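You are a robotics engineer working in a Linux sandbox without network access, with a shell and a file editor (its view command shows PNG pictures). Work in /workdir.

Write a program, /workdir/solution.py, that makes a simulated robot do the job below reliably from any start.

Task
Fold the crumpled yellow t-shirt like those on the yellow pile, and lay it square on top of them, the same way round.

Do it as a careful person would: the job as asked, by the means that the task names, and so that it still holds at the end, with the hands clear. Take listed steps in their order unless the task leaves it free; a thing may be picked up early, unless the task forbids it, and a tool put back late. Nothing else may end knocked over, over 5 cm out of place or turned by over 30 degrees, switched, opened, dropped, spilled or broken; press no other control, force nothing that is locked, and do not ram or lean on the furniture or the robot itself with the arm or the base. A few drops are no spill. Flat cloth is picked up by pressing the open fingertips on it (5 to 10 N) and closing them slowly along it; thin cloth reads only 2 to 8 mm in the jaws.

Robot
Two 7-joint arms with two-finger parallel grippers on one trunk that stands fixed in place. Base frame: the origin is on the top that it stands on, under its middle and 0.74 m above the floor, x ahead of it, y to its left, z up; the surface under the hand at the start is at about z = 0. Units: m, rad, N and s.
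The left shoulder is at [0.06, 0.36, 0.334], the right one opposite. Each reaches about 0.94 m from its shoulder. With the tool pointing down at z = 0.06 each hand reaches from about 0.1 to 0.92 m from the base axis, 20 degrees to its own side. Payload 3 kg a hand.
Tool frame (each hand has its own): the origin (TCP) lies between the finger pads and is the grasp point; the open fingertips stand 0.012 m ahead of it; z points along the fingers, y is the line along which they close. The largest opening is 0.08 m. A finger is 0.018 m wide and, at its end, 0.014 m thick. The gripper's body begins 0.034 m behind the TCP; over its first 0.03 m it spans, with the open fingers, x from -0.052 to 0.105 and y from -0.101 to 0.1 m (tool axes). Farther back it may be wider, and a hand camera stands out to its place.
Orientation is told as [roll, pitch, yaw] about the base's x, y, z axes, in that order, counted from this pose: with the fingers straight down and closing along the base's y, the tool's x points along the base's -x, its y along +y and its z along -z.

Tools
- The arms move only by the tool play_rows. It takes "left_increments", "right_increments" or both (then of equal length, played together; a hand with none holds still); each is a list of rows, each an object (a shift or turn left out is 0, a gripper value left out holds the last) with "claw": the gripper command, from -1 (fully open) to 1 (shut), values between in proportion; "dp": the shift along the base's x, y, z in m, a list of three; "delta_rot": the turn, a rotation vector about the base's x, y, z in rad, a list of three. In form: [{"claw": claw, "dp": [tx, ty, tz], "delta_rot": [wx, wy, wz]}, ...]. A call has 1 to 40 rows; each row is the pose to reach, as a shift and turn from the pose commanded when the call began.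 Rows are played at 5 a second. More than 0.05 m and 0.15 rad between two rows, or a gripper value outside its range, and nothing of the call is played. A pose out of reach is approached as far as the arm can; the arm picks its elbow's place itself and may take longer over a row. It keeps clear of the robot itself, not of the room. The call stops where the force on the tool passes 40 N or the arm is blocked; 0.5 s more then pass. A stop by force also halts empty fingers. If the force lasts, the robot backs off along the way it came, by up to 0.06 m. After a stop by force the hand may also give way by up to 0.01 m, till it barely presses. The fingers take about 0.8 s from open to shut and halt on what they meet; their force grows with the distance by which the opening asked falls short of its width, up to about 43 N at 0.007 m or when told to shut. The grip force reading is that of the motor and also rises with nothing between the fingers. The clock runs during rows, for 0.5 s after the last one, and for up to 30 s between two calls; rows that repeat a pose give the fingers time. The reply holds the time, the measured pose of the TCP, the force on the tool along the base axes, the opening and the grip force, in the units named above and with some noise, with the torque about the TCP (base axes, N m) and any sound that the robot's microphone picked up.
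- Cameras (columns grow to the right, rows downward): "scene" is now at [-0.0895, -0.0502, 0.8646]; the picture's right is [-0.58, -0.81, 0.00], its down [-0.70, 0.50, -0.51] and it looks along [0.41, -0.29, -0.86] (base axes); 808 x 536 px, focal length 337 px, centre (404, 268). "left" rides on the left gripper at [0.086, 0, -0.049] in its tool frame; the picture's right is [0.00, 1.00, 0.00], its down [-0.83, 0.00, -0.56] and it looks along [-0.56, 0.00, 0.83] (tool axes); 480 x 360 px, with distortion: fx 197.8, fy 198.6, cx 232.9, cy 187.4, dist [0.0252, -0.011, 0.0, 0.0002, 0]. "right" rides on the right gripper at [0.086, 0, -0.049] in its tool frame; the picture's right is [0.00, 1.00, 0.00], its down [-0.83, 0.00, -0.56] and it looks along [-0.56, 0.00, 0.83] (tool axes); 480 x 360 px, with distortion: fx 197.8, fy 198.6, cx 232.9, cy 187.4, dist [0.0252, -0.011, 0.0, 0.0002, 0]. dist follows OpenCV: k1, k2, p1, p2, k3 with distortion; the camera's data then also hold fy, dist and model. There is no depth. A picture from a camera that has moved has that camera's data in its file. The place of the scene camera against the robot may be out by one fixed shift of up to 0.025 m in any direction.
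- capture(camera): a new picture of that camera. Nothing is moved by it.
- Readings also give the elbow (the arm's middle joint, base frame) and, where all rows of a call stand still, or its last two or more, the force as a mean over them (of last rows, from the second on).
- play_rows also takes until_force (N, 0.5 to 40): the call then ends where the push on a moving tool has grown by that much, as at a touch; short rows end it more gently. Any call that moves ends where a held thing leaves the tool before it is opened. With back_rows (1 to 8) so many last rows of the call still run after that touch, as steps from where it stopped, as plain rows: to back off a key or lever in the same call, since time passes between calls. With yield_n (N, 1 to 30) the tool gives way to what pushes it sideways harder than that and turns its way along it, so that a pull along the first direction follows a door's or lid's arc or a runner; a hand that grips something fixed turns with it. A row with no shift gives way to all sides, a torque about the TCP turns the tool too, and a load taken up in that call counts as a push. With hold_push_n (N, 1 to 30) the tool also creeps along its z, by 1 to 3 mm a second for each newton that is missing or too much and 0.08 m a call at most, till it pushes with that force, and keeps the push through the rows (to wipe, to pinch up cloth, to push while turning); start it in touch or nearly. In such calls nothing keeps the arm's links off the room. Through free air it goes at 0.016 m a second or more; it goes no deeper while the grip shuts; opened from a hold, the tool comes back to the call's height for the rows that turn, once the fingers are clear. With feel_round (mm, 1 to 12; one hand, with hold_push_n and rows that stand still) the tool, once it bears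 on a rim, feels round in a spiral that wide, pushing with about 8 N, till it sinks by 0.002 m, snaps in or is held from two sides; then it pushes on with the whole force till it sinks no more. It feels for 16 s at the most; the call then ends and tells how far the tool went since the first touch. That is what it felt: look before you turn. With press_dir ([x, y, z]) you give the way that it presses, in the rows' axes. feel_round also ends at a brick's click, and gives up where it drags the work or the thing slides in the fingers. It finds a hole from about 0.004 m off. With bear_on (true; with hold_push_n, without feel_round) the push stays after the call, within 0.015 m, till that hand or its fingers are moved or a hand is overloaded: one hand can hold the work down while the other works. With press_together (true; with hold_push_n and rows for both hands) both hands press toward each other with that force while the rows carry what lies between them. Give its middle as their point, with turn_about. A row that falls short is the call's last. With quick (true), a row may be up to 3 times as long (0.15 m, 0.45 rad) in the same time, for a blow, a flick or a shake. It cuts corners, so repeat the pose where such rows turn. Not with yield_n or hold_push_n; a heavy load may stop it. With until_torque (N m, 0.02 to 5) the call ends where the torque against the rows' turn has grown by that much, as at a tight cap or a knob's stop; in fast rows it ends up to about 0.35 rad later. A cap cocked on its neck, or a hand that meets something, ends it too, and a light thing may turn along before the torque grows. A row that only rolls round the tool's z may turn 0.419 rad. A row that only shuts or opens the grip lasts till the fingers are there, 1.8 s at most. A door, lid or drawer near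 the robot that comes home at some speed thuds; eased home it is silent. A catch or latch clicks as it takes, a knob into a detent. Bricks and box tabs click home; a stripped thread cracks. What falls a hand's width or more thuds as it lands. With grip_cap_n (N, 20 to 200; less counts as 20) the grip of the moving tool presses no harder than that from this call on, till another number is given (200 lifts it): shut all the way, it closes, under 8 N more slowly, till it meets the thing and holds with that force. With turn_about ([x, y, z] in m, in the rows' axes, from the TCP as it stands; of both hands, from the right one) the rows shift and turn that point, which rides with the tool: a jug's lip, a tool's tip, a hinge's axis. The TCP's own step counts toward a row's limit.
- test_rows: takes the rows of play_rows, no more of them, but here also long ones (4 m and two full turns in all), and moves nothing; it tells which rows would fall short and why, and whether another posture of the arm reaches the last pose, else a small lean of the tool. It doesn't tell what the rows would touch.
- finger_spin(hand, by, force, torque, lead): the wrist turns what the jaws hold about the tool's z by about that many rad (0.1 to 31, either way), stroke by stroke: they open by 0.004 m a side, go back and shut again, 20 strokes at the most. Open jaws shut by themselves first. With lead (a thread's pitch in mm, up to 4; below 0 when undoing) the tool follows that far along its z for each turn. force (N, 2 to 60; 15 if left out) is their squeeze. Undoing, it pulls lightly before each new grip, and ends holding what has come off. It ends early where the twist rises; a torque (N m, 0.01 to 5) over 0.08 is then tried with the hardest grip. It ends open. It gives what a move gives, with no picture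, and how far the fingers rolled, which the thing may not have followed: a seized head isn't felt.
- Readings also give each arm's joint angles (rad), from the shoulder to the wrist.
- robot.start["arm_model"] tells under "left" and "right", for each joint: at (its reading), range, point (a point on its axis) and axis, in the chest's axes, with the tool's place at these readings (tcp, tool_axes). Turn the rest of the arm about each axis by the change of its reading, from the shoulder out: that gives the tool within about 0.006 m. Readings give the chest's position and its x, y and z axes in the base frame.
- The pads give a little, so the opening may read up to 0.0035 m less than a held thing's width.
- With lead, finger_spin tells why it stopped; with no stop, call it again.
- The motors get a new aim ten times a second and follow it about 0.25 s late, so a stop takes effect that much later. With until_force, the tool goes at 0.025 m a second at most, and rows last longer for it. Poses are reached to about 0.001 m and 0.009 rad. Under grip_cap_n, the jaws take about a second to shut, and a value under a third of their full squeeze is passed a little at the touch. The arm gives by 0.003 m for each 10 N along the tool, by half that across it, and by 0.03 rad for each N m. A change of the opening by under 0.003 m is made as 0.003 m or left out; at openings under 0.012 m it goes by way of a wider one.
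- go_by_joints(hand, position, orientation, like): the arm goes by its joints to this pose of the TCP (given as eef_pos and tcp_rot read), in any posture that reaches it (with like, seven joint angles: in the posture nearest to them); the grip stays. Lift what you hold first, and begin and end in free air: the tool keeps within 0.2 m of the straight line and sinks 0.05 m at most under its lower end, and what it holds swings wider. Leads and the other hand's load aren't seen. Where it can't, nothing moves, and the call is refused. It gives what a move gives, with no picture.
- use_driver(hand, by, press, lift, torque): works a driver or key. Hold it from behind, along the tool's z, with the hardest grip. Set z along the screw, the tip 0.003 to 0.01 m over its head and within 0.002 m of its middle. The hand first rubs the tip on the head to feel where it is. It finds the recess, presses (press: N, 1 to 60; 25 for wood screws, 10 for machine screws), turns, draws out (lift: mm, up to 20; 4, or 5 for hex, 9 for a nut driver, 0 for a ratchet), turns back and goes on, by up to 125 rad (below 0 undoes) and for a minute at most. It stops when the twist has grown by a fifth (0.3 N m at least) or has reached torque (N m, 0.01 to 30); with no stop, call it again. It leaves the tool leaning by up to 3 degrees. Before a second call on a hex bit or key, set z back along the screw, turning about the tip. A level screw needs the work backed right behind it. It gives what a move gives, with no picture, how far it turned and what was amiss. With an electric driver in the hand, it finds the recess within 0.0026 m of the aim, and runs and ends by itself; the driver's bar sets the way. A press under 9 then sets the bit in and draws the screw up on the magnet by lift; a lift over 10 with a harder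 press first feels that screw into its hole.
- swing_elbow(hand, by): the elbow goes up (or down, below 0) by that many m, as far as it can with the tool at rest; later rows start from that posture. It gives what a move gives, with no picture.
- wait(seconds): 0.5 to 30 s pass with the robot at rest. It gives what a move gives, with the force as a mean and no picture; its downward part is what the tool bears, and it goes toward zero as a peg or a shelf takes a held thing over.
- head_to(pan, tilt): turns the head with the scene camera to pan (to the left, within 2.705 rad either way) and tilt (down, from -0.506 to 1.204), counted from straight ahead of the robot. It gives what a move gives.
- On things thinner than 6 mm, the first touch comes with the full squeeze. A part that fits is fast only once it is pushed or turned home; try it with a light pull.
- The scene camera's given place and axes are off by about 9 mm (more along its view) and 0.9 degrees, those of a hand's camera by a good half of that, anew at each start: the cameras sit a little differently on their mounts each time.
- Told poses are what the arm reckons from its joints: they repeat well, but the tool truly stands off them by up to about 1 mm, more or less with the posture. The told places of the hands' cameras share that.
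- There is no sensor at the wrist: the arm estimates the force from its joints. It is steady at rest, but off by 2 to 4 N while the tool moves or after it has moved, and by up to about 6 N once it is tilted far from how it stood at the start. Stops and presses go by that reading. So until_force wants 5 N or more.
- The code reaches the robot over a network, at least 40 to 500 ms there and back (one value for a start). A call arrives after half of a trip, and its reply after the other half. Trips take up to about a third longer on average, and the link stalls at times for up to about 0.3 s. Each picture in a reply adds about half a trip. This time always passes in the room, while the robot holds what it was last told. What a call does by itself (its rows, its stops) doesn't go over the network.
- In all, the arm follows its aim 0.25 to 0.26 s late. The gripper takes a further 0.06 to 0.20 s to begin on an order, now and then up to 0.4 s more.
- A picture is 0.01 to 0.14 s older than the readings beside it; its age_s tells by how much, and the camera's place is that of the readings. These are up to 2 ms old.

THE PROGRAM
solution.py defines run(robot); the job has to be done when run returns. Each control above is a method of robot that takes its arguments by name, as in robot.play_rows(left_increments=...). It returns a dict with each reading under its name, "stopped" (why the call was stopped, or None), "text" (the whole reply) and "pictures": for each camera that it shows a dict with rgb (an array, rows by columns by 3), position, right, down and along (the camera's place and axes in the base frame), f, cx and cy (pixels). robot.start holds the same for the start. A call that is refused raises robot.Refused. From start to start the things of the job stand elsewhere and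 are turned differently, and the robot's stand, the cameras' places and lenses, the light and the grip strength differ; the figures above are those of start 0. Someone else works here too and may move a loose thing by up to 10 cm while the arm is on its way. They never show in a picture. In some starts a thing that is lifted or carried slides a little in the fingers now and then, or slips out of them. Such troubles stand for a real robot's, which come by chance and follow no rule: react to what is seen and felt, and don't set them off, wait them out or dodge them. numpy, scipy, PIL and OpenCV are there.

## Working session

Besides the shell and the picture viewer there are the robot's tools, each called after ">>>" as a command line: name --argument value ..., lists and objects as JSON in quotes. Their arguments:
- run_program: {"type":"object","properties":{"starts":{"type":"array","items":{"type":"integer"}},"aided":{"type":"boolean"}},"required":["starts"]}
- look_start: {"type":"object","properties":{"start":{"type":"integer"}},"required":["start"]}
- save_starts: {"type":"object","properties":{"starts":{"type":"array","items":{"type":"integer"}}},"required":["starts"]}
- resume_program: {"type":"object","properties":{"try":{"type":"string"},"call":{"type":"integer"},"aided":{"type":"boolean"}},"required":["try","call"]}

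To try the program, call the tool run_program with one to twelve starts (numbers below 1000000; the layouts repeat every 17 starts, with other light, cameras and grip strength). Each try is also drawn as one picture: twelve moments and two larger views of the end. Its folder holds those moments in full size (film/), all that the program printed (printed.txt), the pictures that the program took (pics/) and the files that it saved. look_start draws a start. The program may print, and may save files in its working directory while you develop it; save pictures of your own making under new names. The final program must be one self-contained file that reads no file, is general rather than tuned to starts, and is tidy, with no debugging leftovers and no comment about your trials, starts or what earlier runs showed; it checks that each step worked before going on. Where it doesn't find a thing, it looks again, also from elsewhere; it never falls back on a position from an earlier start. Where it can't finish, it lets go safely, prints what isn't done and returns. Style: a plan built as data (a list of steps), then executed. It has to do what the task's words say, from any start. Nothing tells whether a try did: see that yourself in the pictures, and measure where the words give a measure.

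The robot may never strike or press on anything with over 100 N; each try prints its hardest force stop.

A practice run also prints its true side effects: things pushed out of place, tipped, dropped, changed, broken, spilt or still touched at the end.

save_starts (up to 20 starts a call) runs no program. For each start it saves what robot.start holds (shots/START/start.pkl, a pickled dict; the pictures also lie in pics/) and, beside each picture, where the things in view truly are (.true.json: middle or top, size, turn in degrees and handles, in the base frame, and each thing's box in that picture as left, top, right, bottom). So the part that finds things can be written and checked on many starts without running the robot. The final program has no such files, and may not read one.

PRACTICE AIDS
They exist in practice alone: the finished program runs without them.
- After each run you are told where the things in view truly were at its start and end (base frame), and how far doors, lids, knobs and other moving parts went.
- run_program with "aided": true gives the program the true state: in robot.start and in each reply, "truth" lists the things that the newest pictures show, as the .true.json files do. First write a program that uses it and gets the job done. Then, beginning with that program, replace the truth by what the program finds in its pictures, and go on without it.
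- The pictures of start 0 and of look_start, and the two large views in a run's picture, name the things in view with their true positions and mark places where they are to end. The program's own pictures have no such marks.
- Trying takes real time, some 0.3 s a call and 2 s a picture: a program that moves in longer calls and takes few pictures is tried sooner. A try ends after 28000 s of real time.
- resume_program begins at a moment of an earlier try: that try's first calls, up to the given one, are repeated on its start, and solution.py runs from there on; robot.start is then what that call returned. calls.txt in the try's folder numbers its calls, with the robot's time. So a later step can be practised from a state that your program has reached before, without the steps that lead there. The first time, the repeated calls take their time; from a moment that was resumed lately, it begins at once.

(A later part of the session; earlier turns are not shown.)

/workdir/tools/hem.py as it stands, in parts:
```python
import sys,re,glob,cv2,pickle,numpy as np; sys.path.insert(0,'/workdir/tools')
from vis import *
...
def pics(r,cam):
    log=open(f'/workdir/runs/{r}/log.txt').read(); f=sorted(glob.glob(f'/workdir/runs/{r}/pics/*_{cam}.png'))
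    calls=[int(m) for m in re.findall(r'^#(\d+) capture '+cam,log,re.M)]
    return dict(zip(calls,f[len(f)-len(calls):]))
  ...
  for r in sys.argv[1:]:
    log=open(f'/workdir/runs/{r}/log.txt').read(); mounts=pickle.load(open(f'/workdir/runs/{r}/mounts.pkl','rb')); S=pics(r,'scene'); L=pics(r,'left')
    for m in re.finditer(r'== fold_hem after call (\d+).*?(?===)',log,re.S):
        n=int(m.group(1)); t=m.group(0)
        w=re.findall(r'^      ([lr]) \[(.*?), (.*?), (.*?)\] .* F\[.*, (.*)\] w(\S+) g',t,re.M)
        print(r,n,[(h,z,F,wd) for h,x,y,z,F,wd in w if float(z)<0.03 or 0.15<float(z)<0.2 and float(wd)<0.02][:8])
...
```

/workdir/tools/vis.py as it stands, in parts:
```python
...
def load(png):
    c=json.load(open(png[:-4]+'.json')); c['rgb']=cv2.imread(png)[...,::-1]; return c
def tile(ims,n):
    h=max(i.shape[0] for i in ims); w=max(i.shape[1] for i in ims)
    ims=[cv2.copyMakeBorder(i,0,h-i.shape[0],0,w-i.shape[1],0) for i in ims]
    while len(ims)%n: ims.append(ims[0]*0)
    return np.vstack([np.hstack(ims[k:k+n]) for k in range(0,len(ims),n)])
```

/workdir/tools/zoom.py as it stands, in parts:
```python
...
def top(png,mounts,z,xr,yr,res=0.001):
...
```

View /workdir/pics/o.png

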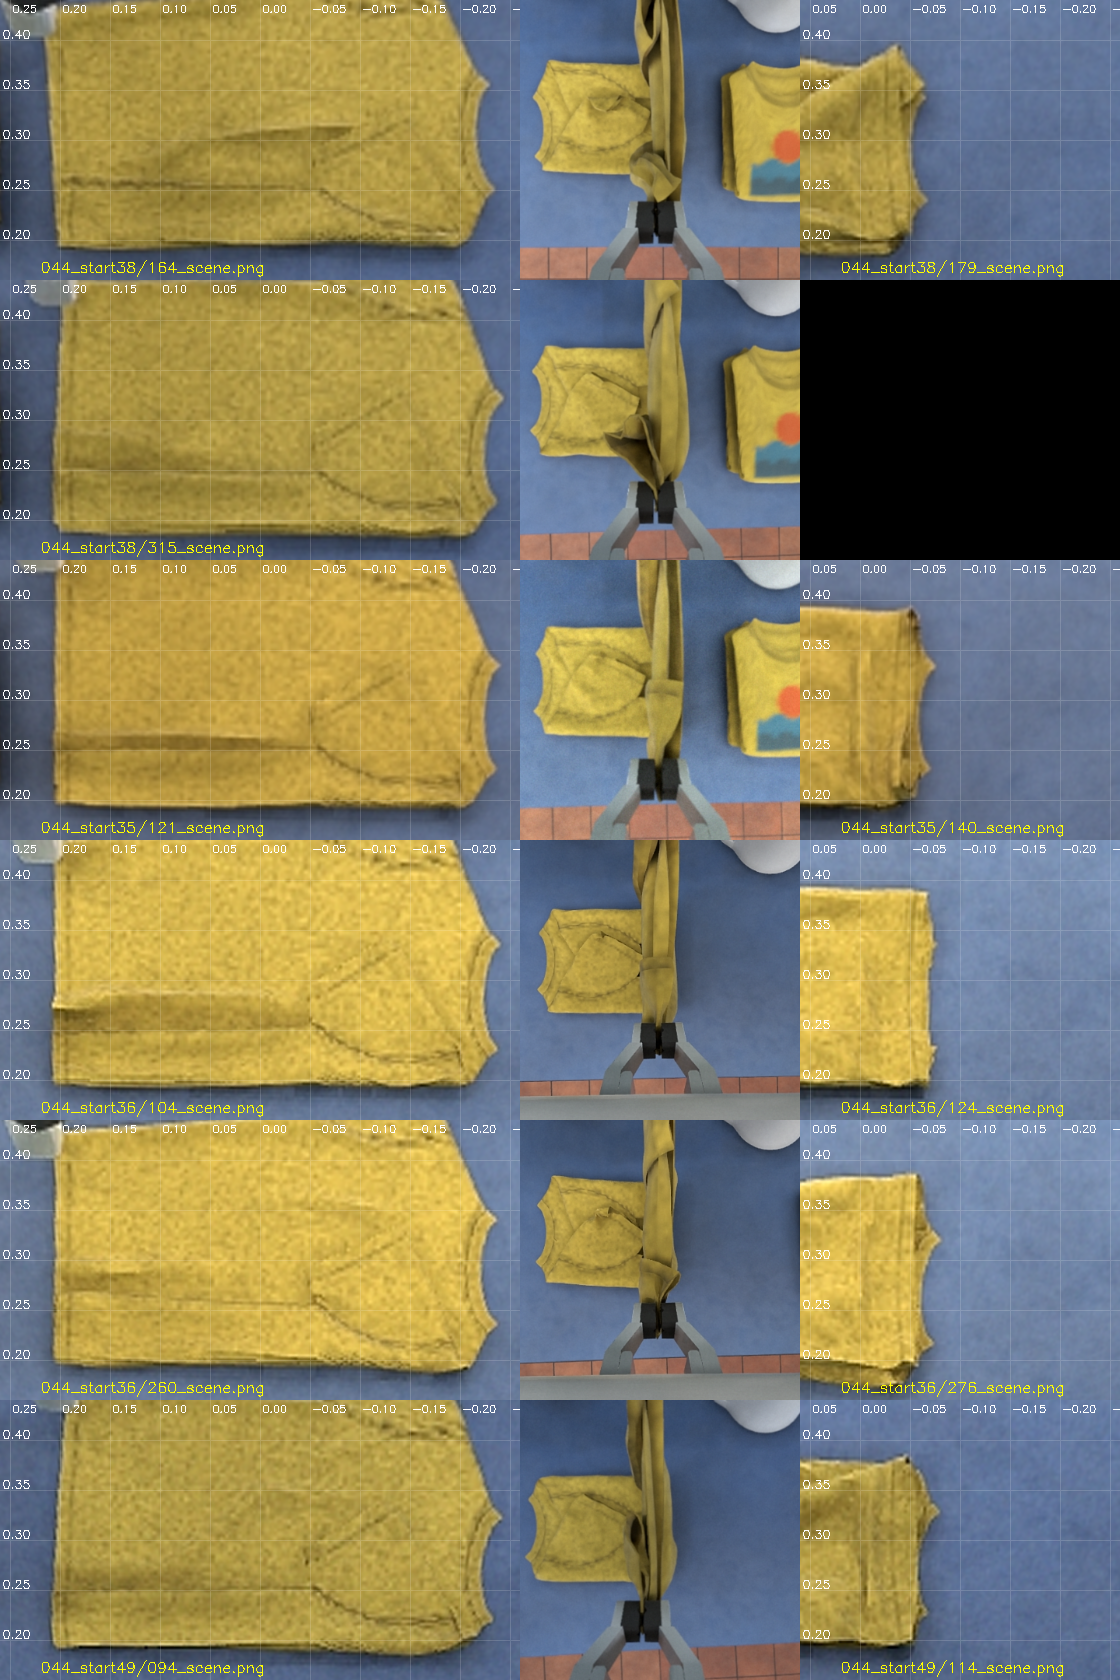

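```bash
cd /workdir && cat > tools/hem2.py <<'EOF'
import sys; sys.path.insert(0,'/workdir/tools')
from hem import *
ims=[]
for r in sys.argv[1:]:
    log=open(f'/workdir/runs/{r}/log.txt').read(); mounts=pickle.load(open(f'/workdir/runs/{r}/mounts.pkl','rb')); S=pics(r,'scene')
    for m in re.finditer(r'== fold_hem after call (\d+).*?(?===)',log,re.S):
        n=int(m.group(1)); t=m.group(0)
        w=[x for x in re.findall(r'^      ([lr]) \[(.*?), (.*?), (.*?)\] .* F\[.*, (.*)\] w(\S+) g',t,re.M) if float(x[3])<0.03 and float(x[5])<0.02][:2]
        a=top(S[min(c for c in S if c>n)],mounts,0.005,(0.16,0.42),(0.04,0.26),0.0006)
        g=cv2.cvtColor(a,cv2.COLOR_BGR2GRAY).astype(np.float32); a=np.clip(a*1.0+(g-cv2.GaussianBlur(g,(0,0),12))[...,None]*1.5,0,255).astype(np.uint8)
        for h,x,y,z,F,wd in w:
            c=(int((0.26-float(y))/.0006),int((0.42-float(x))/.0006)); cv2.circle(a,c,3,(0,0,255),-1); cv2.putText(a,wd,(c[0]+8,c[1]),0,.5,(0,0,255))
        ims.append(a)
cv2.imwrite('/workdir/pics/o.png',tile(ims,5))
EOF
python tools/hem2.py 044_start38 044_start35 044_start36 044_start49 037_start20 037_start29 037_start33
```

```text
(no output)
```

View /workdir/pics/o.png

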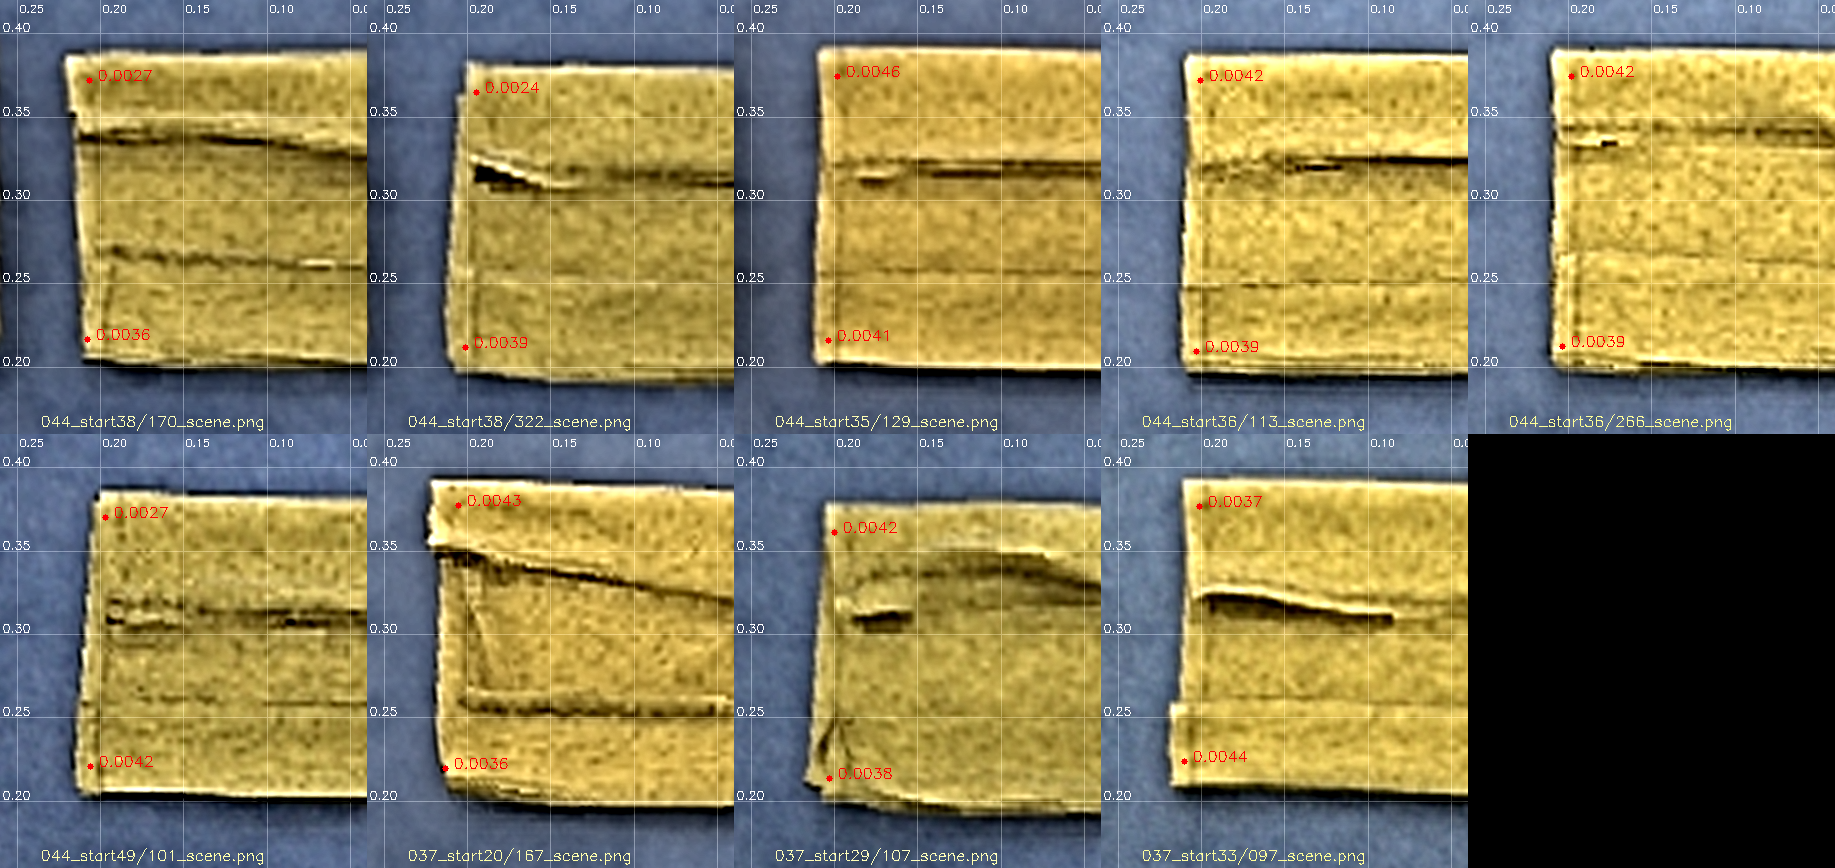

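```bash
cd /workdir && wc -l src/*.py && cat src/job.py
```

```text
  115 src/dev.py
    1 src/exp.py
  693 src/job.py
  246 src/motion.py
   95 src/shirt.py
  233 src/vision.py
 1383 total


# ---------------------------------------------------------------- what the robot sees and knows

FOLDED_LENGTH, FOLDED_WIDTH, FOLDED_HEIGHT = 0.229, 0.189, 0.021
SUN_OFFSET = 0.026              # of the printed sun from a folded shirt's middle, away from the collar
SUN_DIP = 0.008                 # of the sun below the shirt's highest part
ALL_CAMERAS = ("scene",) + HANDS

Sight = namedtuple("Sight", "cloth bare printed")


class Job:
    """What the robot has found out so far, and its ways of looking."""

    def __init__(self, robot):
        self.robot, self.arms = robot, Arms(robot)
        self.mounts = None
        self.pile = self.pile_home = self.pile_top = self.pile_print = None
        self.sight = self.drape = self.drape_error = self.frame = None
        self.on_pile = False
        self.openings = 0

    @property
    def edge(self):
        return self.arms.table_edge

    @property
    def near(self):
        """The hand on the pile's side."""
        return hand_at(self.pile.centre[1])

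    def picture(self, camera):
        return self.robot.capture(camera=camera)["pictures"][camera]

    def view(self, camera):
        return View(camera, self.picture(camera), self.mounts[camera])

    def view_from_above(self, xy):
        hand = hand_at(xy[1])
        self.arms.to({hand: above(xy)}, speed=0.5).rest(0.4).go()
        return self.view(hand)

    def glance(self, cameras, z):
        """The cloth, the bare ground and the print that these cameras show beside the pile."""
        cloth, bare, printed = np.zeros((3,) + MAP_SHAPE, bool)
        for camera in cameras:
            view = self.view(camera)
            colours, corners = view.map(z), self.pile.corners(0.016)
            hidden = np.vstack([corners, view.ground(view.pixels(corners, self.pile_top), z)])
            beside = ~paint(cv2.convexHull(hidden.astype(np.float32))[:, 0])
            cloth |= beside & colours.cloth & grow(colours.yellow, 0.03)
            bare |= beside & (colours.table | colours.floor & (MAP_XY[..., 0] > self.edge - 0.01))
            printed |= beside & (colours.sun | colours.sea)
        return Sight(cloth, bare, printed)

    def look(self, cameras=("scene",), z=0.004):
        """Finds the loose shirt, taking its outline to lie at height z."""
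        cloth, bare, printed = self.glance(cameras, z)
        filled = ndimage.binary_fill_holes(shrink(grow(cloth & ~bare, 0.004), 0.004))
        found = blobs(grow(shrink(filled, CELL), CELL), 0.004)
        require(found, "the shirt isn't in view")
        self.sight = Sight(found[0], bare & ~found[0], printed & shrink(found[0], 0.006))
        return self.sight

    def confirm_unmoved(self):
        cloth, bare, _ = self.glance(("scene",), 0.004)
        changed = cloth & grow(self.sight.cloth, 0.1) & self.sight.bare | bare & self.sight.cloth
        require(area_of(shrink(changed, 0.008)) < 0.0003, "the shirt has been moved")

    def measure(self, toward, z):
        """Finds the rectangle of the partly folded shirt, and how far its outline strays out of it and into it."""
        cloth = self.look(z=z).cloth
        lying = cloth & (MAP_XY[..., 0] < self.edge)
        frame = fit_frame(lying, toward)
        strays = frame.outside(outline_of(lying))
        if area_of(cloth & ~lying) > 0.001 and self.frame.length:
            frame = frame._replace(centre=frame.point((self.frame.length - frame.length) / 2), length=self.frame.length)
        self.frame = frame
        return frame, strays.max(), -strays.min()

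    def measure_drape(self, guesses):
        cloth, bare, _ = self.look()
        on_table = MAP_XY[..., 0] < self.edge - 0.006
        drape, self.drape_error = fit_drape(cloth & (on_table | grow(cloth & on_table, 0.02)), bare & on_table, guesses)
        self.drape = drape if self.drape_error < 0.016 else None


def above(xy):
    """The pose from which a hand's camera looks straight down on a place."""
    return Pose(xy + 0.10 * OUTWARD, 0.30, 0.0, -0.55 * OUTWARD)


def survey(job):
    arms = job.arms
    job.robot.head_to(pan=0.0, tilt=1.1)
    arms.to({"left": above(np.array([0.34, 0.42])), "right": above(np.array([0.34, -0.22]))}, speed=0.5,
            opening=dict.fromkeys(HANDS, 0.08)).rest(0.4).go()
    shots = [(hand, job.picture(hand)) for hand in HANDS]
    arms.to({hand: resting(hand) for hand in HANDS}, speed=0.5).rest(0.4).go()
    shots += [(camera, job.picture(camera)) for camera in ALL_CAMERAS]
    job.mounts, agreeing = calibrate(shots)
    require(agreeing >= 10, "the cameras don't agree on the table")
    tables = blobs(shrink(View(*shots[2], job.mounts["scene"]).map(0.0).table, 0.004), 0.05)
    require(tables, "the table isn't in view")
    ahead = np.abs(MAP_XY[0, :, 1]) < 0.15
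    arms.table_edge = float(np.median(np.where(tables[0], MAP_XY[..., 0], 0.0).max(0)[ahead])) + 0.004


# ---------------------------------------------------------------- the pile

WORK_ROOM = 0.34                # the folding needs the pile's middle at least this far aside
TWO_HAND_REACH = 0.53           # both hands reach over a pile whose middle is up to this far aside
GOOD_PILE_X = 0.305             # nearer to the robot, the hands are cramped over the pile


def folded_shirt(view, top):
    """The frame of a flat, folded shirt with its print up, and the print's own direction."""
    colours = view.map(top - SUN_DIP)
    for sun, to_sea in colours.prints():
        frame = Frame(sun - SUN_OFFSET * to_sea, to_sea, FOLDED_LENGTH, FOLDED_WIDTH)
        around = paint(frame.corners(0.05)) & ~paint(frame.corners(0.03))
        if colours.cloth[paint(frame.corners(-0.025))].mean() > 0.93 and colours.cloth[around].mean() < 0.3:
            cloth = blobs(ndimage.binary_fill_holes(colours.cloth & paint(frame.corners(0.04))), 0.0)[0]
            axis = fit_frame(cloth, to_sea).axis
            return frame._replace(centre=sun - SUN_OFFSET * axis, axis=axis), to_sea
    return None, None


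def search_folded_shirt(job, top, places):
    for place in places:
        view = job.view_from_above(place)
        frame, to_sea = folded_shirt(view, top)
        if frame:
            return view, frame, to_sea
        job.arms.retire(HANDS)
    raise Setback("no folded shirt is in view")


def round_pile(job):
    return [job.pile.centre + shift for shift in ((0.0, 0.0), (0.03, 0.1), (0.03, -0.1))]


def find_pile(job):
    """Finds the pile, and its height from where two views show its print."""
    places = [np.array([0.32, y]) for y in (0.45, 0.2, 0.7, -0.45, -0.2, -0.7)]
    first, rough, _ = search_folded_shirt(job, 2 * FOLDED_HEIGHT, places)
    aside = math.copysign(0.1, first.place[1] - rough.centre[1]) if abs(first.place[1] - rough.centre[1]) < 0.12 else 0.0
    second = job.view_from_above(rough.centre - [0.0, aside])
    frames = {count * FOLDED_HEIGHT: [folded_shirt(view, count * FOLDED_HEIGHT)[0] for view in (first, second)]
              for count in range(1, 5)}
    apart = {top: np.linalg.norm(pair[0].centre - pair[1].centre) for top, pair in frames.items() if all(pair)}
    require(apart and min(apart.values()) < 0.008, "the pile's height can't be told")
    job.pile_top = min(apart, key=apart.get)
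    job.pile = frames[job.pile_top][1]


def locate_pile(job):
    top = job.pile_top + (LAID_HEIGHT if job.on_pile else 0.0)
    _, frame, to_sea = search_folded_shirt(job, top, round_pile(job))
    job.pile = frame
    if not job.on_pile:
        job.pile_print = to_sea


def push_pile(job, goal, tolerance=0.025):
    """Slides the pile along the table with a fingertip on its side, looking at it again after each push."""
    arms, hand = job.arms, job.near
    for _ in range(4):
        shift = goal - job.pile.centre
        if abs(shift[1]) < tolerance:
            return
        job.pile_home = job.pile.centre if job.pile_home is None else job.pile_home
        way = np.array([0.0, np.sign(shift[1])])
        shift[0] = np.clip(shift[0], -0.5 * abs(shift[1]), 0.5 * abs(shift[1]))
        touch = job.pile.centre - shift / abs(shift[1]) * FOLDED_WIDTH / 2 - 0.01 * way
        start = Pose(touch, 0.0175, -way[1] * math.pi / 2, 0.5 * way)
        arms.to({hand: start.shifted(-0.045 * way, 0.14)}, speed=0.5, opening={hand: 0.0})
        arms.to({hand: start.shifted(-0.04 * way)}, speed=0.15).to({hand: start.shifted(-0.016 * way)}, speed=0.06).go()
        for _ in range(4):
            if not arms.to({hand: start.shifted(shift)}, speed=0.025).play():
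                break
        job.pile = job.pile._replace(centre=job.pile.centre + arms.goal[hand].xy - touch)
        arms.by([hand], -0.03 * way, 0.01, speed=0.15).by([hand], z=0.13, opening={hand: 0.08})
        locate_pile(job)
    raise Setback("the pile doesn't go where it is pushed")


def make_room(job):
    if job.openings:
        locate_pile(job)
    x, y = job.pile.centre
    if abs(y) < WORK_ROOM:
        push_pile(job, np.array([max(x, GOOD_PILE_X), math.copysign(WORK_ROOM + 0.03, y)]))
    job.arms.retire(HANDS)


def fetch_pile(job):
    locate_pile(job)
    x, y = job.pile.centre
    if abs(y) > TWO_HAND_REACH:
        push_pile(job, np.array([max(x, GOOD_PILE_X), math.copysign(TWO_HAND_REACH - 0.03, y)]))
    job.arms.retire(HANDS)


def return_pile(job):
    if job.pile_home is not None:
        locate_pile(job)
        push_pile(job, job.pile_home, 0.012)


# ---------------------------------------------------------------- opening the shirt out

SHOULDERS = np.array([[0.057, 0.135], [0.057, -0.135]])
CUFFS = np.array([[0.115, 0.25], [0.115, -0.25]])


def pinch_pose(hand, xy, closing, near_yaw):
    """A pose over a point, with both fingertips equally high and closing along a direction."""
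    aside = across(closing) * np.sign(across(closing) @ (SHOULDER[hand][:2] - xy))
    leans = np.outer(np.arange(0.0, 0.66, 0.01), aside)
    return Pose(xy, 0.10, wrap(heading(closing) - math.pi / 2, near_yaw, math.pi), leans[easiest(hand, np.append(xy, 0.02), leans)])


def pinch(job, poses, gap=0.04, tips_z=0.0005, confirm=True):
    """Presses the open fingertips on the cloth under these poses and shuts them along it."""
    arms = job.arms
    arms.to(poses, speed=0.6, opening=dict.fromkeys(poses, gap))
    if confirm:
        arms.go()
        job.confirm_unmoved()
    low = {hand: with_tips_at(hand, pose, tips_z, gap) for hand, pose in poses.items()}
    arms.to({hand: pose.shifted((0.0, 0.0), 0.025) for hand, pose in low.items()}).rest(0.2)
    arms.to(low, speed=0.045).rest(0.2).play()
    require(arms.shut(list(poses), gap), "the fingers missed the cloth")


def pinch_tip(job, hand, tip, inset, **how):
    axis = tip_axis(job.sight.cloth, tip)
    pinch(job, {hand: pinch_pose(hand, tip - inset * axis, axis, 0.7 * INWARD_YAW[hand])}, **how)


def free_tips(job):
    """The shirt's outline and its bluntness where a hand can get at it."""
    outline, blunt = tips_of(job.sight.cloth & (MAP_XY[..., 0] < job.edge - 0.015))
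    free = (outline[:, 0] > 0.13) & (job.pile.outside(outline) > 0.04)
    require(free.any(), "no corner of the shirt is within reach")
    return outline[free], blunt[free]


def take_off_pile(job):
    """Lifts a shirt that lies badly off the pile and puts it down in front of the robot."""
    if not job.on_pile:
        return
    arms, hand = job.arms, job.near
    arms.retire(HANDS)
    over = pinch_pose(hand, job.pile.point(0.03), job.pile.axis, INWARD_YAW[hand]).at(job.pile_top + 0.1)
    arms.to({hand: over}, speed=0.5, opening={hand: 0.05}).to({hand: over.at(job.pile_top + 0.045)}, speed=0.2).rest(0.4).go()
    arms.to({hand: over.at(job.pile_top + 0.012)}, speed=0.05).play(until_force=7)
    require(arms.shut([hand], 0.05), "the fingers missed the cloth")
    job.on_pile = False
    put_down(job)


def find_shirt(job):
    """Looks for the loose shirt, moving the hands aside if they may hide it."""
    for aside in (0.15, 0.3):
        try:
            return job.look(("scene",) if job.drape else ALL_CAMERAS, 0.01)
        except Setback:
            job.drape = None
            job.arms.to({hand: resting(hand).shifted((0.05, aside * SIDE[hand])) for hand in HANDS}, speed=0.5).go()
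    return job.look(ALL_CAMERAS, 0.01)


def corner_to_draw(job):
    """The outer cuff of a draped shirt; else a sharp tip, on another side each time."""
    outline, blunt = free_tips(job)
    if job.drape:
        cuff = max(job.drape.on_table(CUFFS), key=lambda xy: xy[0])
        return outline[(np.linalg.norm(outline - cuff, axis=1) + 0.3 * blunt).argmin()], 0.01
    bearings = np.arctan2(*(outline - outline.mean(0)).T)
    return outline[(blunt - 0.03 * min(job.openings, 3) * np.cos(2.4 * job.openings + bearings)).argmin()], 0.005


def draw_out(job):
    """Draws the shirt out by a corner, takes the corner farthest from it too, and drapes the shirt between them."""
    arms, near, far = job.arms, job.near, OTHER[job.near]
    tip, inset = corner_to_draw(job)
    job.openings += 1
    job.drape = job.frame = None
    arms.to({near: resting(near).shifted((0.02, 0.15 * SIDE[near]))}, speed=0.6)
    pinch_tip(job, far, tip, inset, gap=0.05, tips_z=0.002)
    y, yaw = 0.155 * SIDE[near], INWARD_YAW[far]
    arms.to({far: arms.goal[far].at(0.15)}, speed=0.5).to({far: Pose((0.33, y), 0.56, yaw)}, speed=0.5).rest(0.4)
    arms.to({far: Pose((0.33, y), 0.47, yaw)}, speed=0.3)
    arms.to({far: Pose((job.edge - 0.125, y - 0.52 * SIDE[near]), 0.07, yaw), near: resting(near)}, speed=0.35).go([far])
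    arms.retire([near])
    job.look(("scene", near))
    outline, blunt = free_tips(job)
    tip = outline[(np.linalg.norm(outline - arms.aim[far].xy, axis=1) - 0.15 * blunt).argmax()]
    pinch_tip(job, near, tip, 0.004, confirm=False)
    spread(job, np.linalg.norm(arms.aim[near].position - arms.aim[far].position))


def open_out(job):
    """Drapes the shirt till both its shoulders lie free, as they do when it has hung by a cuff and a corner of the hem."""
    find_shirt(job)
    for _ in range(3):
        draw_out(job)
        if job.drape_error < 0.009 and free_points(job, SHOULDERS) is not None:
            return
    raise Setback("the shoulders don't come free")


def spread(job, span):
    """Hangs the shirt between the hands and draws it in over the table's edge, so that it lies doubled and flat."""
    arms = job.arms

    def apart(inside, z, lean=0.0):
        return {hand: Pose((job.edge - inside, SIDE[hand] * span / 2), z, INWARD_YAW[hand], (0.0, SIDE[hand] * lean)) for hand in HANDS}

    arms.to({hand: arms.goal[hand].at(0.10) for hand in HANDS}, speed=0.4).to(apart(0.08, 0.38), speed=0.4).rest(0.6).go(HANDS)
    arms.to(apart(-0.08, 0.33), speed=0.3).to(apart(-0.08, 0.05), speed=0.3).rest(0.4)
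    arms.to(apart(0.13, 0.035), speed=0.15).to(apart(CREASE_DEPTH, 0.022, 0.3), speed=0.12).rest(0.2).go(HANDS)
    ends = [arms.aim[hand].xy for hand in HANDS]
< truncated lines 335-427 >
...in (HEM_GRIP, SHOULDER_GRIP)])
    out = drape.table_axes[1]
    crease = [edge_near(job.sight.cloth, xy, -out) @ out for xy in np.linspace(*drape.on_table(ends), 9)[1:-1]]
    return ends[:, 1] * np.sign(start[1]), float(np.ptp(crease))


def first_fold_is_good(job):
    if job.drape_error > 0.008 or area_of(job.sight.printed) > 0.0003 or abs(job.drape.cut_axes[0, 0]) < 0.98:
        return False
    offsets, bow = first_fold(job)
    overhang = outline_of(job.sight.cloth)[:, 0].max() - job.edge
    return np.abs(offsets - FOLD_LINE).max() < 0.016 and bow < 0.012 and overhang > 0.012


def fold_first_side(job):
    """Drapes the shirt by the ends of a side fold's line, turning it over each time, till it lies true and face down."""
    for _ in range(3):
        xy = fold_line_grips(job)
        pinch_pair(job, xy)
        spread(job, np.linalg.norm(xy[0] - xy[1]) + 0.014)
        if first_fold_is_good(job):
            return
    raise Setback("the first fold doesn't come out straight")


def fold_second_side(job):
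    """Turns the far side over by its hem corner and its sleeve, which juts over the table's edge."""
    arms, cloth, drape = job.arms, job.sight.cloth, job.drape
    out, side = drape.table_axes[1], -np.sign(drape.values[4])
    corner, armpit = drape.on_table(np.array([[0.40, side * 0.132], [0.13, side * 0.132]]))
    to_hem = np.array([0.0, np.sign(corner[1] - armpit[1])])
    hem_hand = hand_at(to_hem[1])
    sleeve_hand = OTHER[hem_hand]
    hem = edge_near(cloth, edge_near(cloth, corner + 0.02 * to_hem, to_hem) + 0.02 * (out - to_hem), out)
    outline = outline_of(cloth)
    sleeve = np.array([outline[:, 0].max(), outline[outline[:, 0] > outline[:, 0].max() - 0.008, 1].mean()])
    radii = {hand: (point - edge_near(cloth, np.array([drape.values[0], y]), -out)) @ out - FOLDED_WIDTH
             for hand, point, y in ((hem_hand, hem, hem[1]), (sleeve_hand, sleeve, armpit[1]))}
    clip = Pose((job.edge + 0.017, sleeve[1]), 0.007, INWARD_YAW[sleeve_hand], -1.0 * OUTWARD)
    arms.to({sleeve_hand: clip.shifted(0.033 * OUTWARD, 0.113)}, speed=0.5, opening={sleeve_hand: 0.05})
    arms.to({sleeve_hand: clip.shifted(0.028 * OUTWARD, 0.005)}).rest(0.2).to({sleeve_hand: clip}, speed=0.1).rest(0.2).go()
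    require(arms.shut([sleeve_hand], 0.0), "the fingers missed the sleeve")
    pinch(job, {hem_hand: pinch_pose(hem_hand, hem - 0.006 * out, out, 0.7 * INWARD_YAW[hem_hand])})
    start = dict(arms.goal)
    for share in np.linspace(0.0, 1.0, 9)[1:]:
        poses = {}
        for hand, point, short in ((hem_hand, hem, 0.008), (sleeve_hand, sleeve, 0.02)):
            hinge = point - radii[hand] * out
            radius = (1 - share) * ((start[hand].xy - hinge) @ out) + share * (radii[hand] - short)
            z = (1 - share) * start[hand].z + share * 0.026 + 0.85 * radius * math.sin(math.pi * share)
            lean = max(0.0, 1 - 2 * share) * start[hand].lean + max(0.0, 2 * share - 1) * 0.3 * out
            poses[hand] = Pose(hinge + radius * math.cos(math.pi * share) * out, z, start[hand].yaw, lean)
        arms.to(poses, speed=0.12)
    job.drape, job.frame = None, Frame(None, to_hem, None, None)
    arms.rest(0.2).go()
    arms.rest(0.2, dict.fromkeys(HANDS, 0.03))
    arms.to({hand: Pose(pose.xy - 0.02 * out, 0.10, pose.yaw) for hand, pose in arms.goal.items()}, speed=0.2)
    job.arms.retire(HANDS)


def check_folded(job, length, z):
    require(job.frame, "the shirt has come unfolded")
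    frame, jutting, missing = job.measure(job.frame.axis, z)
    require(abs(frame.length - length) < 0.022 and abs(frame.width - FOLDED_WIDTH) < 0.018, "the folded shirt is the wrong size")
    require(jutting < 0.014 and missing < 0.035, "the folded shirt isn't square")


def check_strip(job):
    check_folded(job, 0.415, 0.007)


def check_bundle(job):
    check_folded(job, FOLDED_LENGTH - 0.008, 0.012)


def drag(job, moves):
    """Slides the folded shirt over the table under open fingertips; moves holds each hand's first and last pose."""
    arms = job.arms
    arms.to({hand: first.at(0.09) for hand, (first, _) in moves.items()}, speed=0.5, opening=dict.fromkeys(moves, 0.08))
    arms.to({hand: first.at(0.035) for hand, (first, _) in moves.items()}, speed=0.2).rest(0.4).go()
    job.confirm_unmoved()
    arms.to({hand: first.at(0.008) for hand, (first, _) in moves.items()}, speed=0.05).play(until_force=5)
    turn = max(abs(last.yaw - first.yaw) for first, last in moves.values())
    arms.to({hand: last.at(arms.goal[hand].z) for hand, (_, last) in moves.items()}, speed=0.1, rows=math.ceil(turn / 0.09) + 1)
    arms.rest(0.2).to({hand: last.at(0.12) for hand, (_, last) in moves.items()}, speed=0.3)
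    job.arms.retire(HANDS)


def shift_strip(job):
    """Slides the strip outward where it lies too near the robot for a hand to pass along it."""
    strip = job.frame
    shift = (0.29 - strip.centre[0]) * OUTWARD
    if shift[0] > 0.02:
        places = {hand: strip.centre + [0.0, 0.125 * SIDE[hand]] for hand in HANDS}
        drag(job, {hand: (Pose(xy, 0.0, 0.0), Pose(xy + shift, 0.0, 0.0)) for hand, xy in places.items()})
        check_strip(job)


def end_of(job):
    """The middle of the folded shirt's forward end, and half its width there."""
    frame, cloth, aside = job.frame, job.sight.cloth, across(job.frame.axis)
    sides = [edge_near(cloth, frame.point(frame.length / 2 - 0.03, way * 0.09), way * aside) for way in (1, -1)]
    middle, half = (sides[0] + sides[1]) / 2, (sides[0] - sides[1]) @ aside / 2
    corners = [edge_near(cloth, middle + way * (half - 0.02) * aside + 0.02 * frame.axis, frame.axis) for way in (1, -1)]
    return middle + frame.axis * ((np.mean(corners, axis=0) - middle) @ frame.axis), half


def fold_hem(job):
    """Takes the strip by both corners of the hem and lays them on its shoulders."""
    arms, to_hem = job.arms, job.frame.axis
    hem, half = end_of(job)
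    out = across(to_hem) * np.sign(across(to_hem)[0])
    outer = hand_at(to_hem[1])

    def in_line(middle, z, half, lean=0.0):
        return {outer: Pose(middle + half * out, z, heading(out), lean * to_hem - 0.6 * out),
                OTHER[outer]: Pose(middle - half * out, z, heading(out), lean * to_hem)}

    hem, over = hem - 0.008 * to_hem, in_line(hem - 0.008 * to_hem, 0.12, half - 0.016)
    arms.to({outer: over[outer].shifted(0.05 * out + 0.04 * to_hem, 0.02)}, speed=0.5)
    pinch(job, over, tips_z=0.002)
    half, height, top = half - 0.013, job.frame.length / 2 - 0.025, hem - 0.06 * to_hem
    arms.to(in_line(hem + 0.03 * to_hem, 0.12, half), speed=0.15).to(in_line(hem + 0.045 * to_hem, height + 0.025, half), speed=0.15)
    arms.to(in_line(top, height, half), speed=0.15).rest(0.4).go(HANDS)
    cloth = job.look((outer,), 0.005).cloth
    shoulders = [edge_near(cloth, top - 0.21 * to_hem + way * 0.05 * out, -to_hem, 0.09) for way in (1, -1)]
    reach = (top - np.mean(shoulders, axis=0)) @ to_hem - 0.04
    for angle in np.linspace(0.0, math.pi / 2, 6)[1:]:
        arms.to(in_line(top - reach * math.sin(angle) * to_hem, 0.04 + (height - 0.04) * math.cos(angle), half,
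                        0.45 * math.sin(angle)), speed=0.12)
    arms.rest(0.2).go()
    job.frame = Frame(None, -to_hem, None, None)
    arms.rest(0.4, dict.fromkeys(HANDS, 0.03)).by(HANDS, -0.035 * to_hem, 0.005, speed=0.1).by(HANDS, z=0.075, speed=0.3)
    arms.to({outer: Pose((0.45, 0.12 * SIDE[outer]), 0.2, -0.5 * SIDE[outer])}, speed=0.4)
    job.arms.retire(HANDS)


# ---------------------------------------------------------------- laying it on the pile

def slide_to_edge(job):
    """Turns and slides the folded shirt till its open end juts straight over the table's edge."""
    for _ in range(4):
        bundle = job.frame
        turn, goal = heading(bundle.axis), np.array([job.edge + OVERHANG - bundle.length / 2, 0.0])
        if abs(turn) < 0.05 and abs(goal[0] - bundle.centre[0]) < 0.008 and abs(bundle.centre[1]) < 0.03:
            return
        hand = "left" if turn < 0 else "right"
        job.frame = bundle._replace(axis=OUTWARD)
        drag(job, {hand: (Pose(bundle.centre, 0.0, turn), Pose(goal, 0.0, 0.0))})
        check_bundle(job)
    raise Setback("the folded shirt doesn't slide into place")


def abreast(middle, axis, z, half, pitch=0.0):
    """Both hands side by side and closing along axis, their wrists leaning apart as far as each arm needs."""
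    poses = {}
    for hand in HANDS:
        position = np.append(middle + SIDE[hand] * half * across(axis), z)
        choices = [Pose.of(position, Rotation.from_rotvec([0.0, 0.0, heading(axis)])
                           * Rotation.from_euler("zxy", [INWARD_YAW[hand], -SIDE[hand] * splay, pitch]), INWARD_YAW[hand])
                   for splay in np.arange(0.3, 0.95, 0.02)]
        poses[hand] = choices[easiest(hand, position, np.array([pose.lean for pose in choices]))]
    return poses


def lay_on_pile(job):
    """Takes the open end by both corners, hangs the fold on the pile's far edge and lays the rest down toward the robot."""
    arms, pile, top = job.arms, job.pile, job.pile_top
    check_bundle(job)
    bundle = job.frame
    end, half = bundle.point(bundle.length / 2), bundle.width / 2 - 0.018
    grip = end - bundle.axis * (end[0] - job.edge - 0.016 - half * abs(bundle.axis[1])) / bundle.axis[0]
    require(0.012 < (end - grip) @ bundle.axis < 0.045, "the folded shirt doesn't jut over the edge as it should")
    hang = (grip - bundle.point(-bundle.length / 2)) @ bundle.axis
    arms.to(abreast(grip + 0.02 * OUTWARD, bundle.axis, 0.14, half + 0.04, 1.0), speed=0.5, opening=dict.fromkeys(HANDS, 0.07))
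    arms.to(abreast(grip + 0.045 * OUTWARD, bundle.axis, 0.025, half, 1.0)).rest(0.2)
    arms.to(abreast(grip, bundle.axis, 0.011, half, 1.0), speed=0.1).rest(0.2).go()
    require(arms.shut(HANDS, 0.07), "the fingers missed the folded shirt")
    half, height = half + 0.002, top + hang + 0.035
    start, finish = pile.point(FOLDED_LENGTH / 2 + 0.012), pile.point(-0.04)
    arms.to(abreast(grip - 0.02 * OUTWARD, bundle.axis, 0.08, half, 0.9), speed=0.15)
    arms.to(abreast(grip - 0.08 * OUTWARD, bundle.axis, height, half, 0.2), speed=0.15).rest(0.2)
    arms.to(abreast(np.array([0.46, 0.4 * start[1]]), pile.axis, height, half), speed=0.2)
    arms.to(abreast(start + 0.005 * pile.axis, pile.axis, height, half), speed=0.2).rest(1.0).go(HANDS)
    for share in np.linspace(0.0, 1.0, 5):
        arms.to(abreast(start + share * (finish - start), pile.axis, top + (1 - share) * (hang + 0.008) + share * 0.06, half), speed=0.1)
    arms.rest(0.2).play()
    require(all(arms.holds(hand) and arms.goal[hand].z < top + 0.085 for hand in HANDS), "the shirt couldn't be laid down")
    job.on_pile, job.frame = True, None
    arms.rest(1.0, dict.fromkeys(HANDS, 0.07))
    arms.to({hand: pose.shifted((0.0, 0.05 * SIDE[hand]), 0.03) for hand, pose in arms.goal.items()}, speed=0.15).play()
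    arms.by(HANDS, 0.05 * OUTWARD, 0.08, speed=0.3).to({OTHER[job.near]: resting(OTHER[job.near])}, speed=0.5).go()


def smooth_collar(job):
    """Strokes the collar end flat with the open fingertips."""
    arms, hand, pile = job.arms, job.near, job.pile
    for aside in (0.025, -0.025):
        stroke = Pose(pile.point(-0.015, aside), job.pile_top + 0.036, heading(pile.axis), -0.8 * pile.axis)
        arms.to({hand: stroke.shifted(0.015 * pile.axis, 0.045)}, speed=0.4, opening={hand: 0.08}).to({hand: stroke}, speed=0.15).go()
        arms.by([hand], -0.1 * pile.axis, speed=0.08).play()
        arms.by([hand], z=0.045, speed=0.15)


def check_pile(job):
    pile = job.pile
    view, laid, to_sea = search_folded_shirt(job, job.pile_top + LAID_HEIGHT, round_pile(job))
    cloth = blobs(ndimage.binary_fill_holes(view.map(job.pile_top + 0.006).cloth & paint(pile.corners(0.1))), 0.0)[0]
    outline = outline_of(cloth)
    offset = np.abs([(laid.centre - pile.centre) @ way for way in (pile.axis, across(pile.axis))]).max()
    turn = abs(wrap(heading(to_sea) - heading(job.pile_print)))
    require(offset < 0.018 and turn < 0.14 and pile.outside(outline).max() < 0.02, "the shirt doesn't lie square on the pile")
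    require(fit_frame(cloth, pile.axis).outside(outline).max() < 0.012, "a part of the shirt sticks out")


def clear_hands(job):
    job.arms.retire(HANDS)


# ---------------------------------------------------------------- the plan

# After a setback the plan goes on from one of the step's fallbacks, taking them in turn.
Step = namedtuple("Step", "name action fallbacks")

PLAN = [
    Step("survey the table", survey, [survey]),
    Step("find the pile", find_pile, [find_pile, survey]),
    Step("take a badly laid shirt off the pile", take_off_pile, [take_off_pile]),
    Step("make room beside the pile", make_room, [make_room, open_out]),
    Step("open the shirt out", open_out, [open_out, make_room]),
    Step("lay it flat", lay_flat, [open_out]),
    Step("fold in the first side", fold_first_side, [open_out, make_room]),
    Step("fold in the second side", fold_second_side, [open_out]),
    Step("check the side folds", check_strip, [open_out]),
    Step("give the hands room along the strip", shift_strip, [check_strip, open_out]),
    Step("fold the hem up to the shoulders", fold_hem, [check_strip, open_out]),
    Step("check the folded shirt", check_bundle, [open_out]),
    Step("slide it to the table's edge", slide_to_edge, [check_bundle, open_out]),
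    Step("bring the pile within reach of both hands", fetch_pile, [fetch_pile]),
    Step("lay the shirt on the pile", lay_on_pile, [check_bundle, take_off_pile]),
    Step("smooth the collar", smooth_collar, [smooth_collar, check_pile]),
    Step("check the pile", check_pile, [smooth_collar, take_off_pile]),
]
WIND_UP = [
    Step("put the pile back in its place", return_pile, [return_pile]),
    Step("clear the hands", clear_hands, [clear_hands]),
]


def execute(job, plan, patience):
    """Runs a plan, bearing with that many setbacks; returns the names of the steps that aren't done."""
    actions, setbacks, index = [step.action for step in plan], Counter(), 0
    troubles = (Setback, job.robot.Refused)
    while index < len(plan):
        step = plan[index]
        try:
            step.action(job)
            index += 1
        except troubles as trouble:
            print("Couldn't %s: %s" % (step.name, trouble))
            try:
                put_down(job)
            except troubles as trouble:
                print("Couldn't clear the hands: %s" % trouble)
            if sum(setbacks.values()) >= patience:
                break
            index = actions.index(step.fallbacks[setbacks[step.name] % len(step.fallbacks)])
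            setbacks[step.name] += 1
    return [step.name for step in plan[index:]]


def run(robot):
    job = Job(robot)
    undone = execute(job, PLAN, patience=14) + execute(job, WIND_UP, patience=3)
    print("Not done: " + "; ".join(undone) if undone else "The shirt lies folded on the pile.")
```

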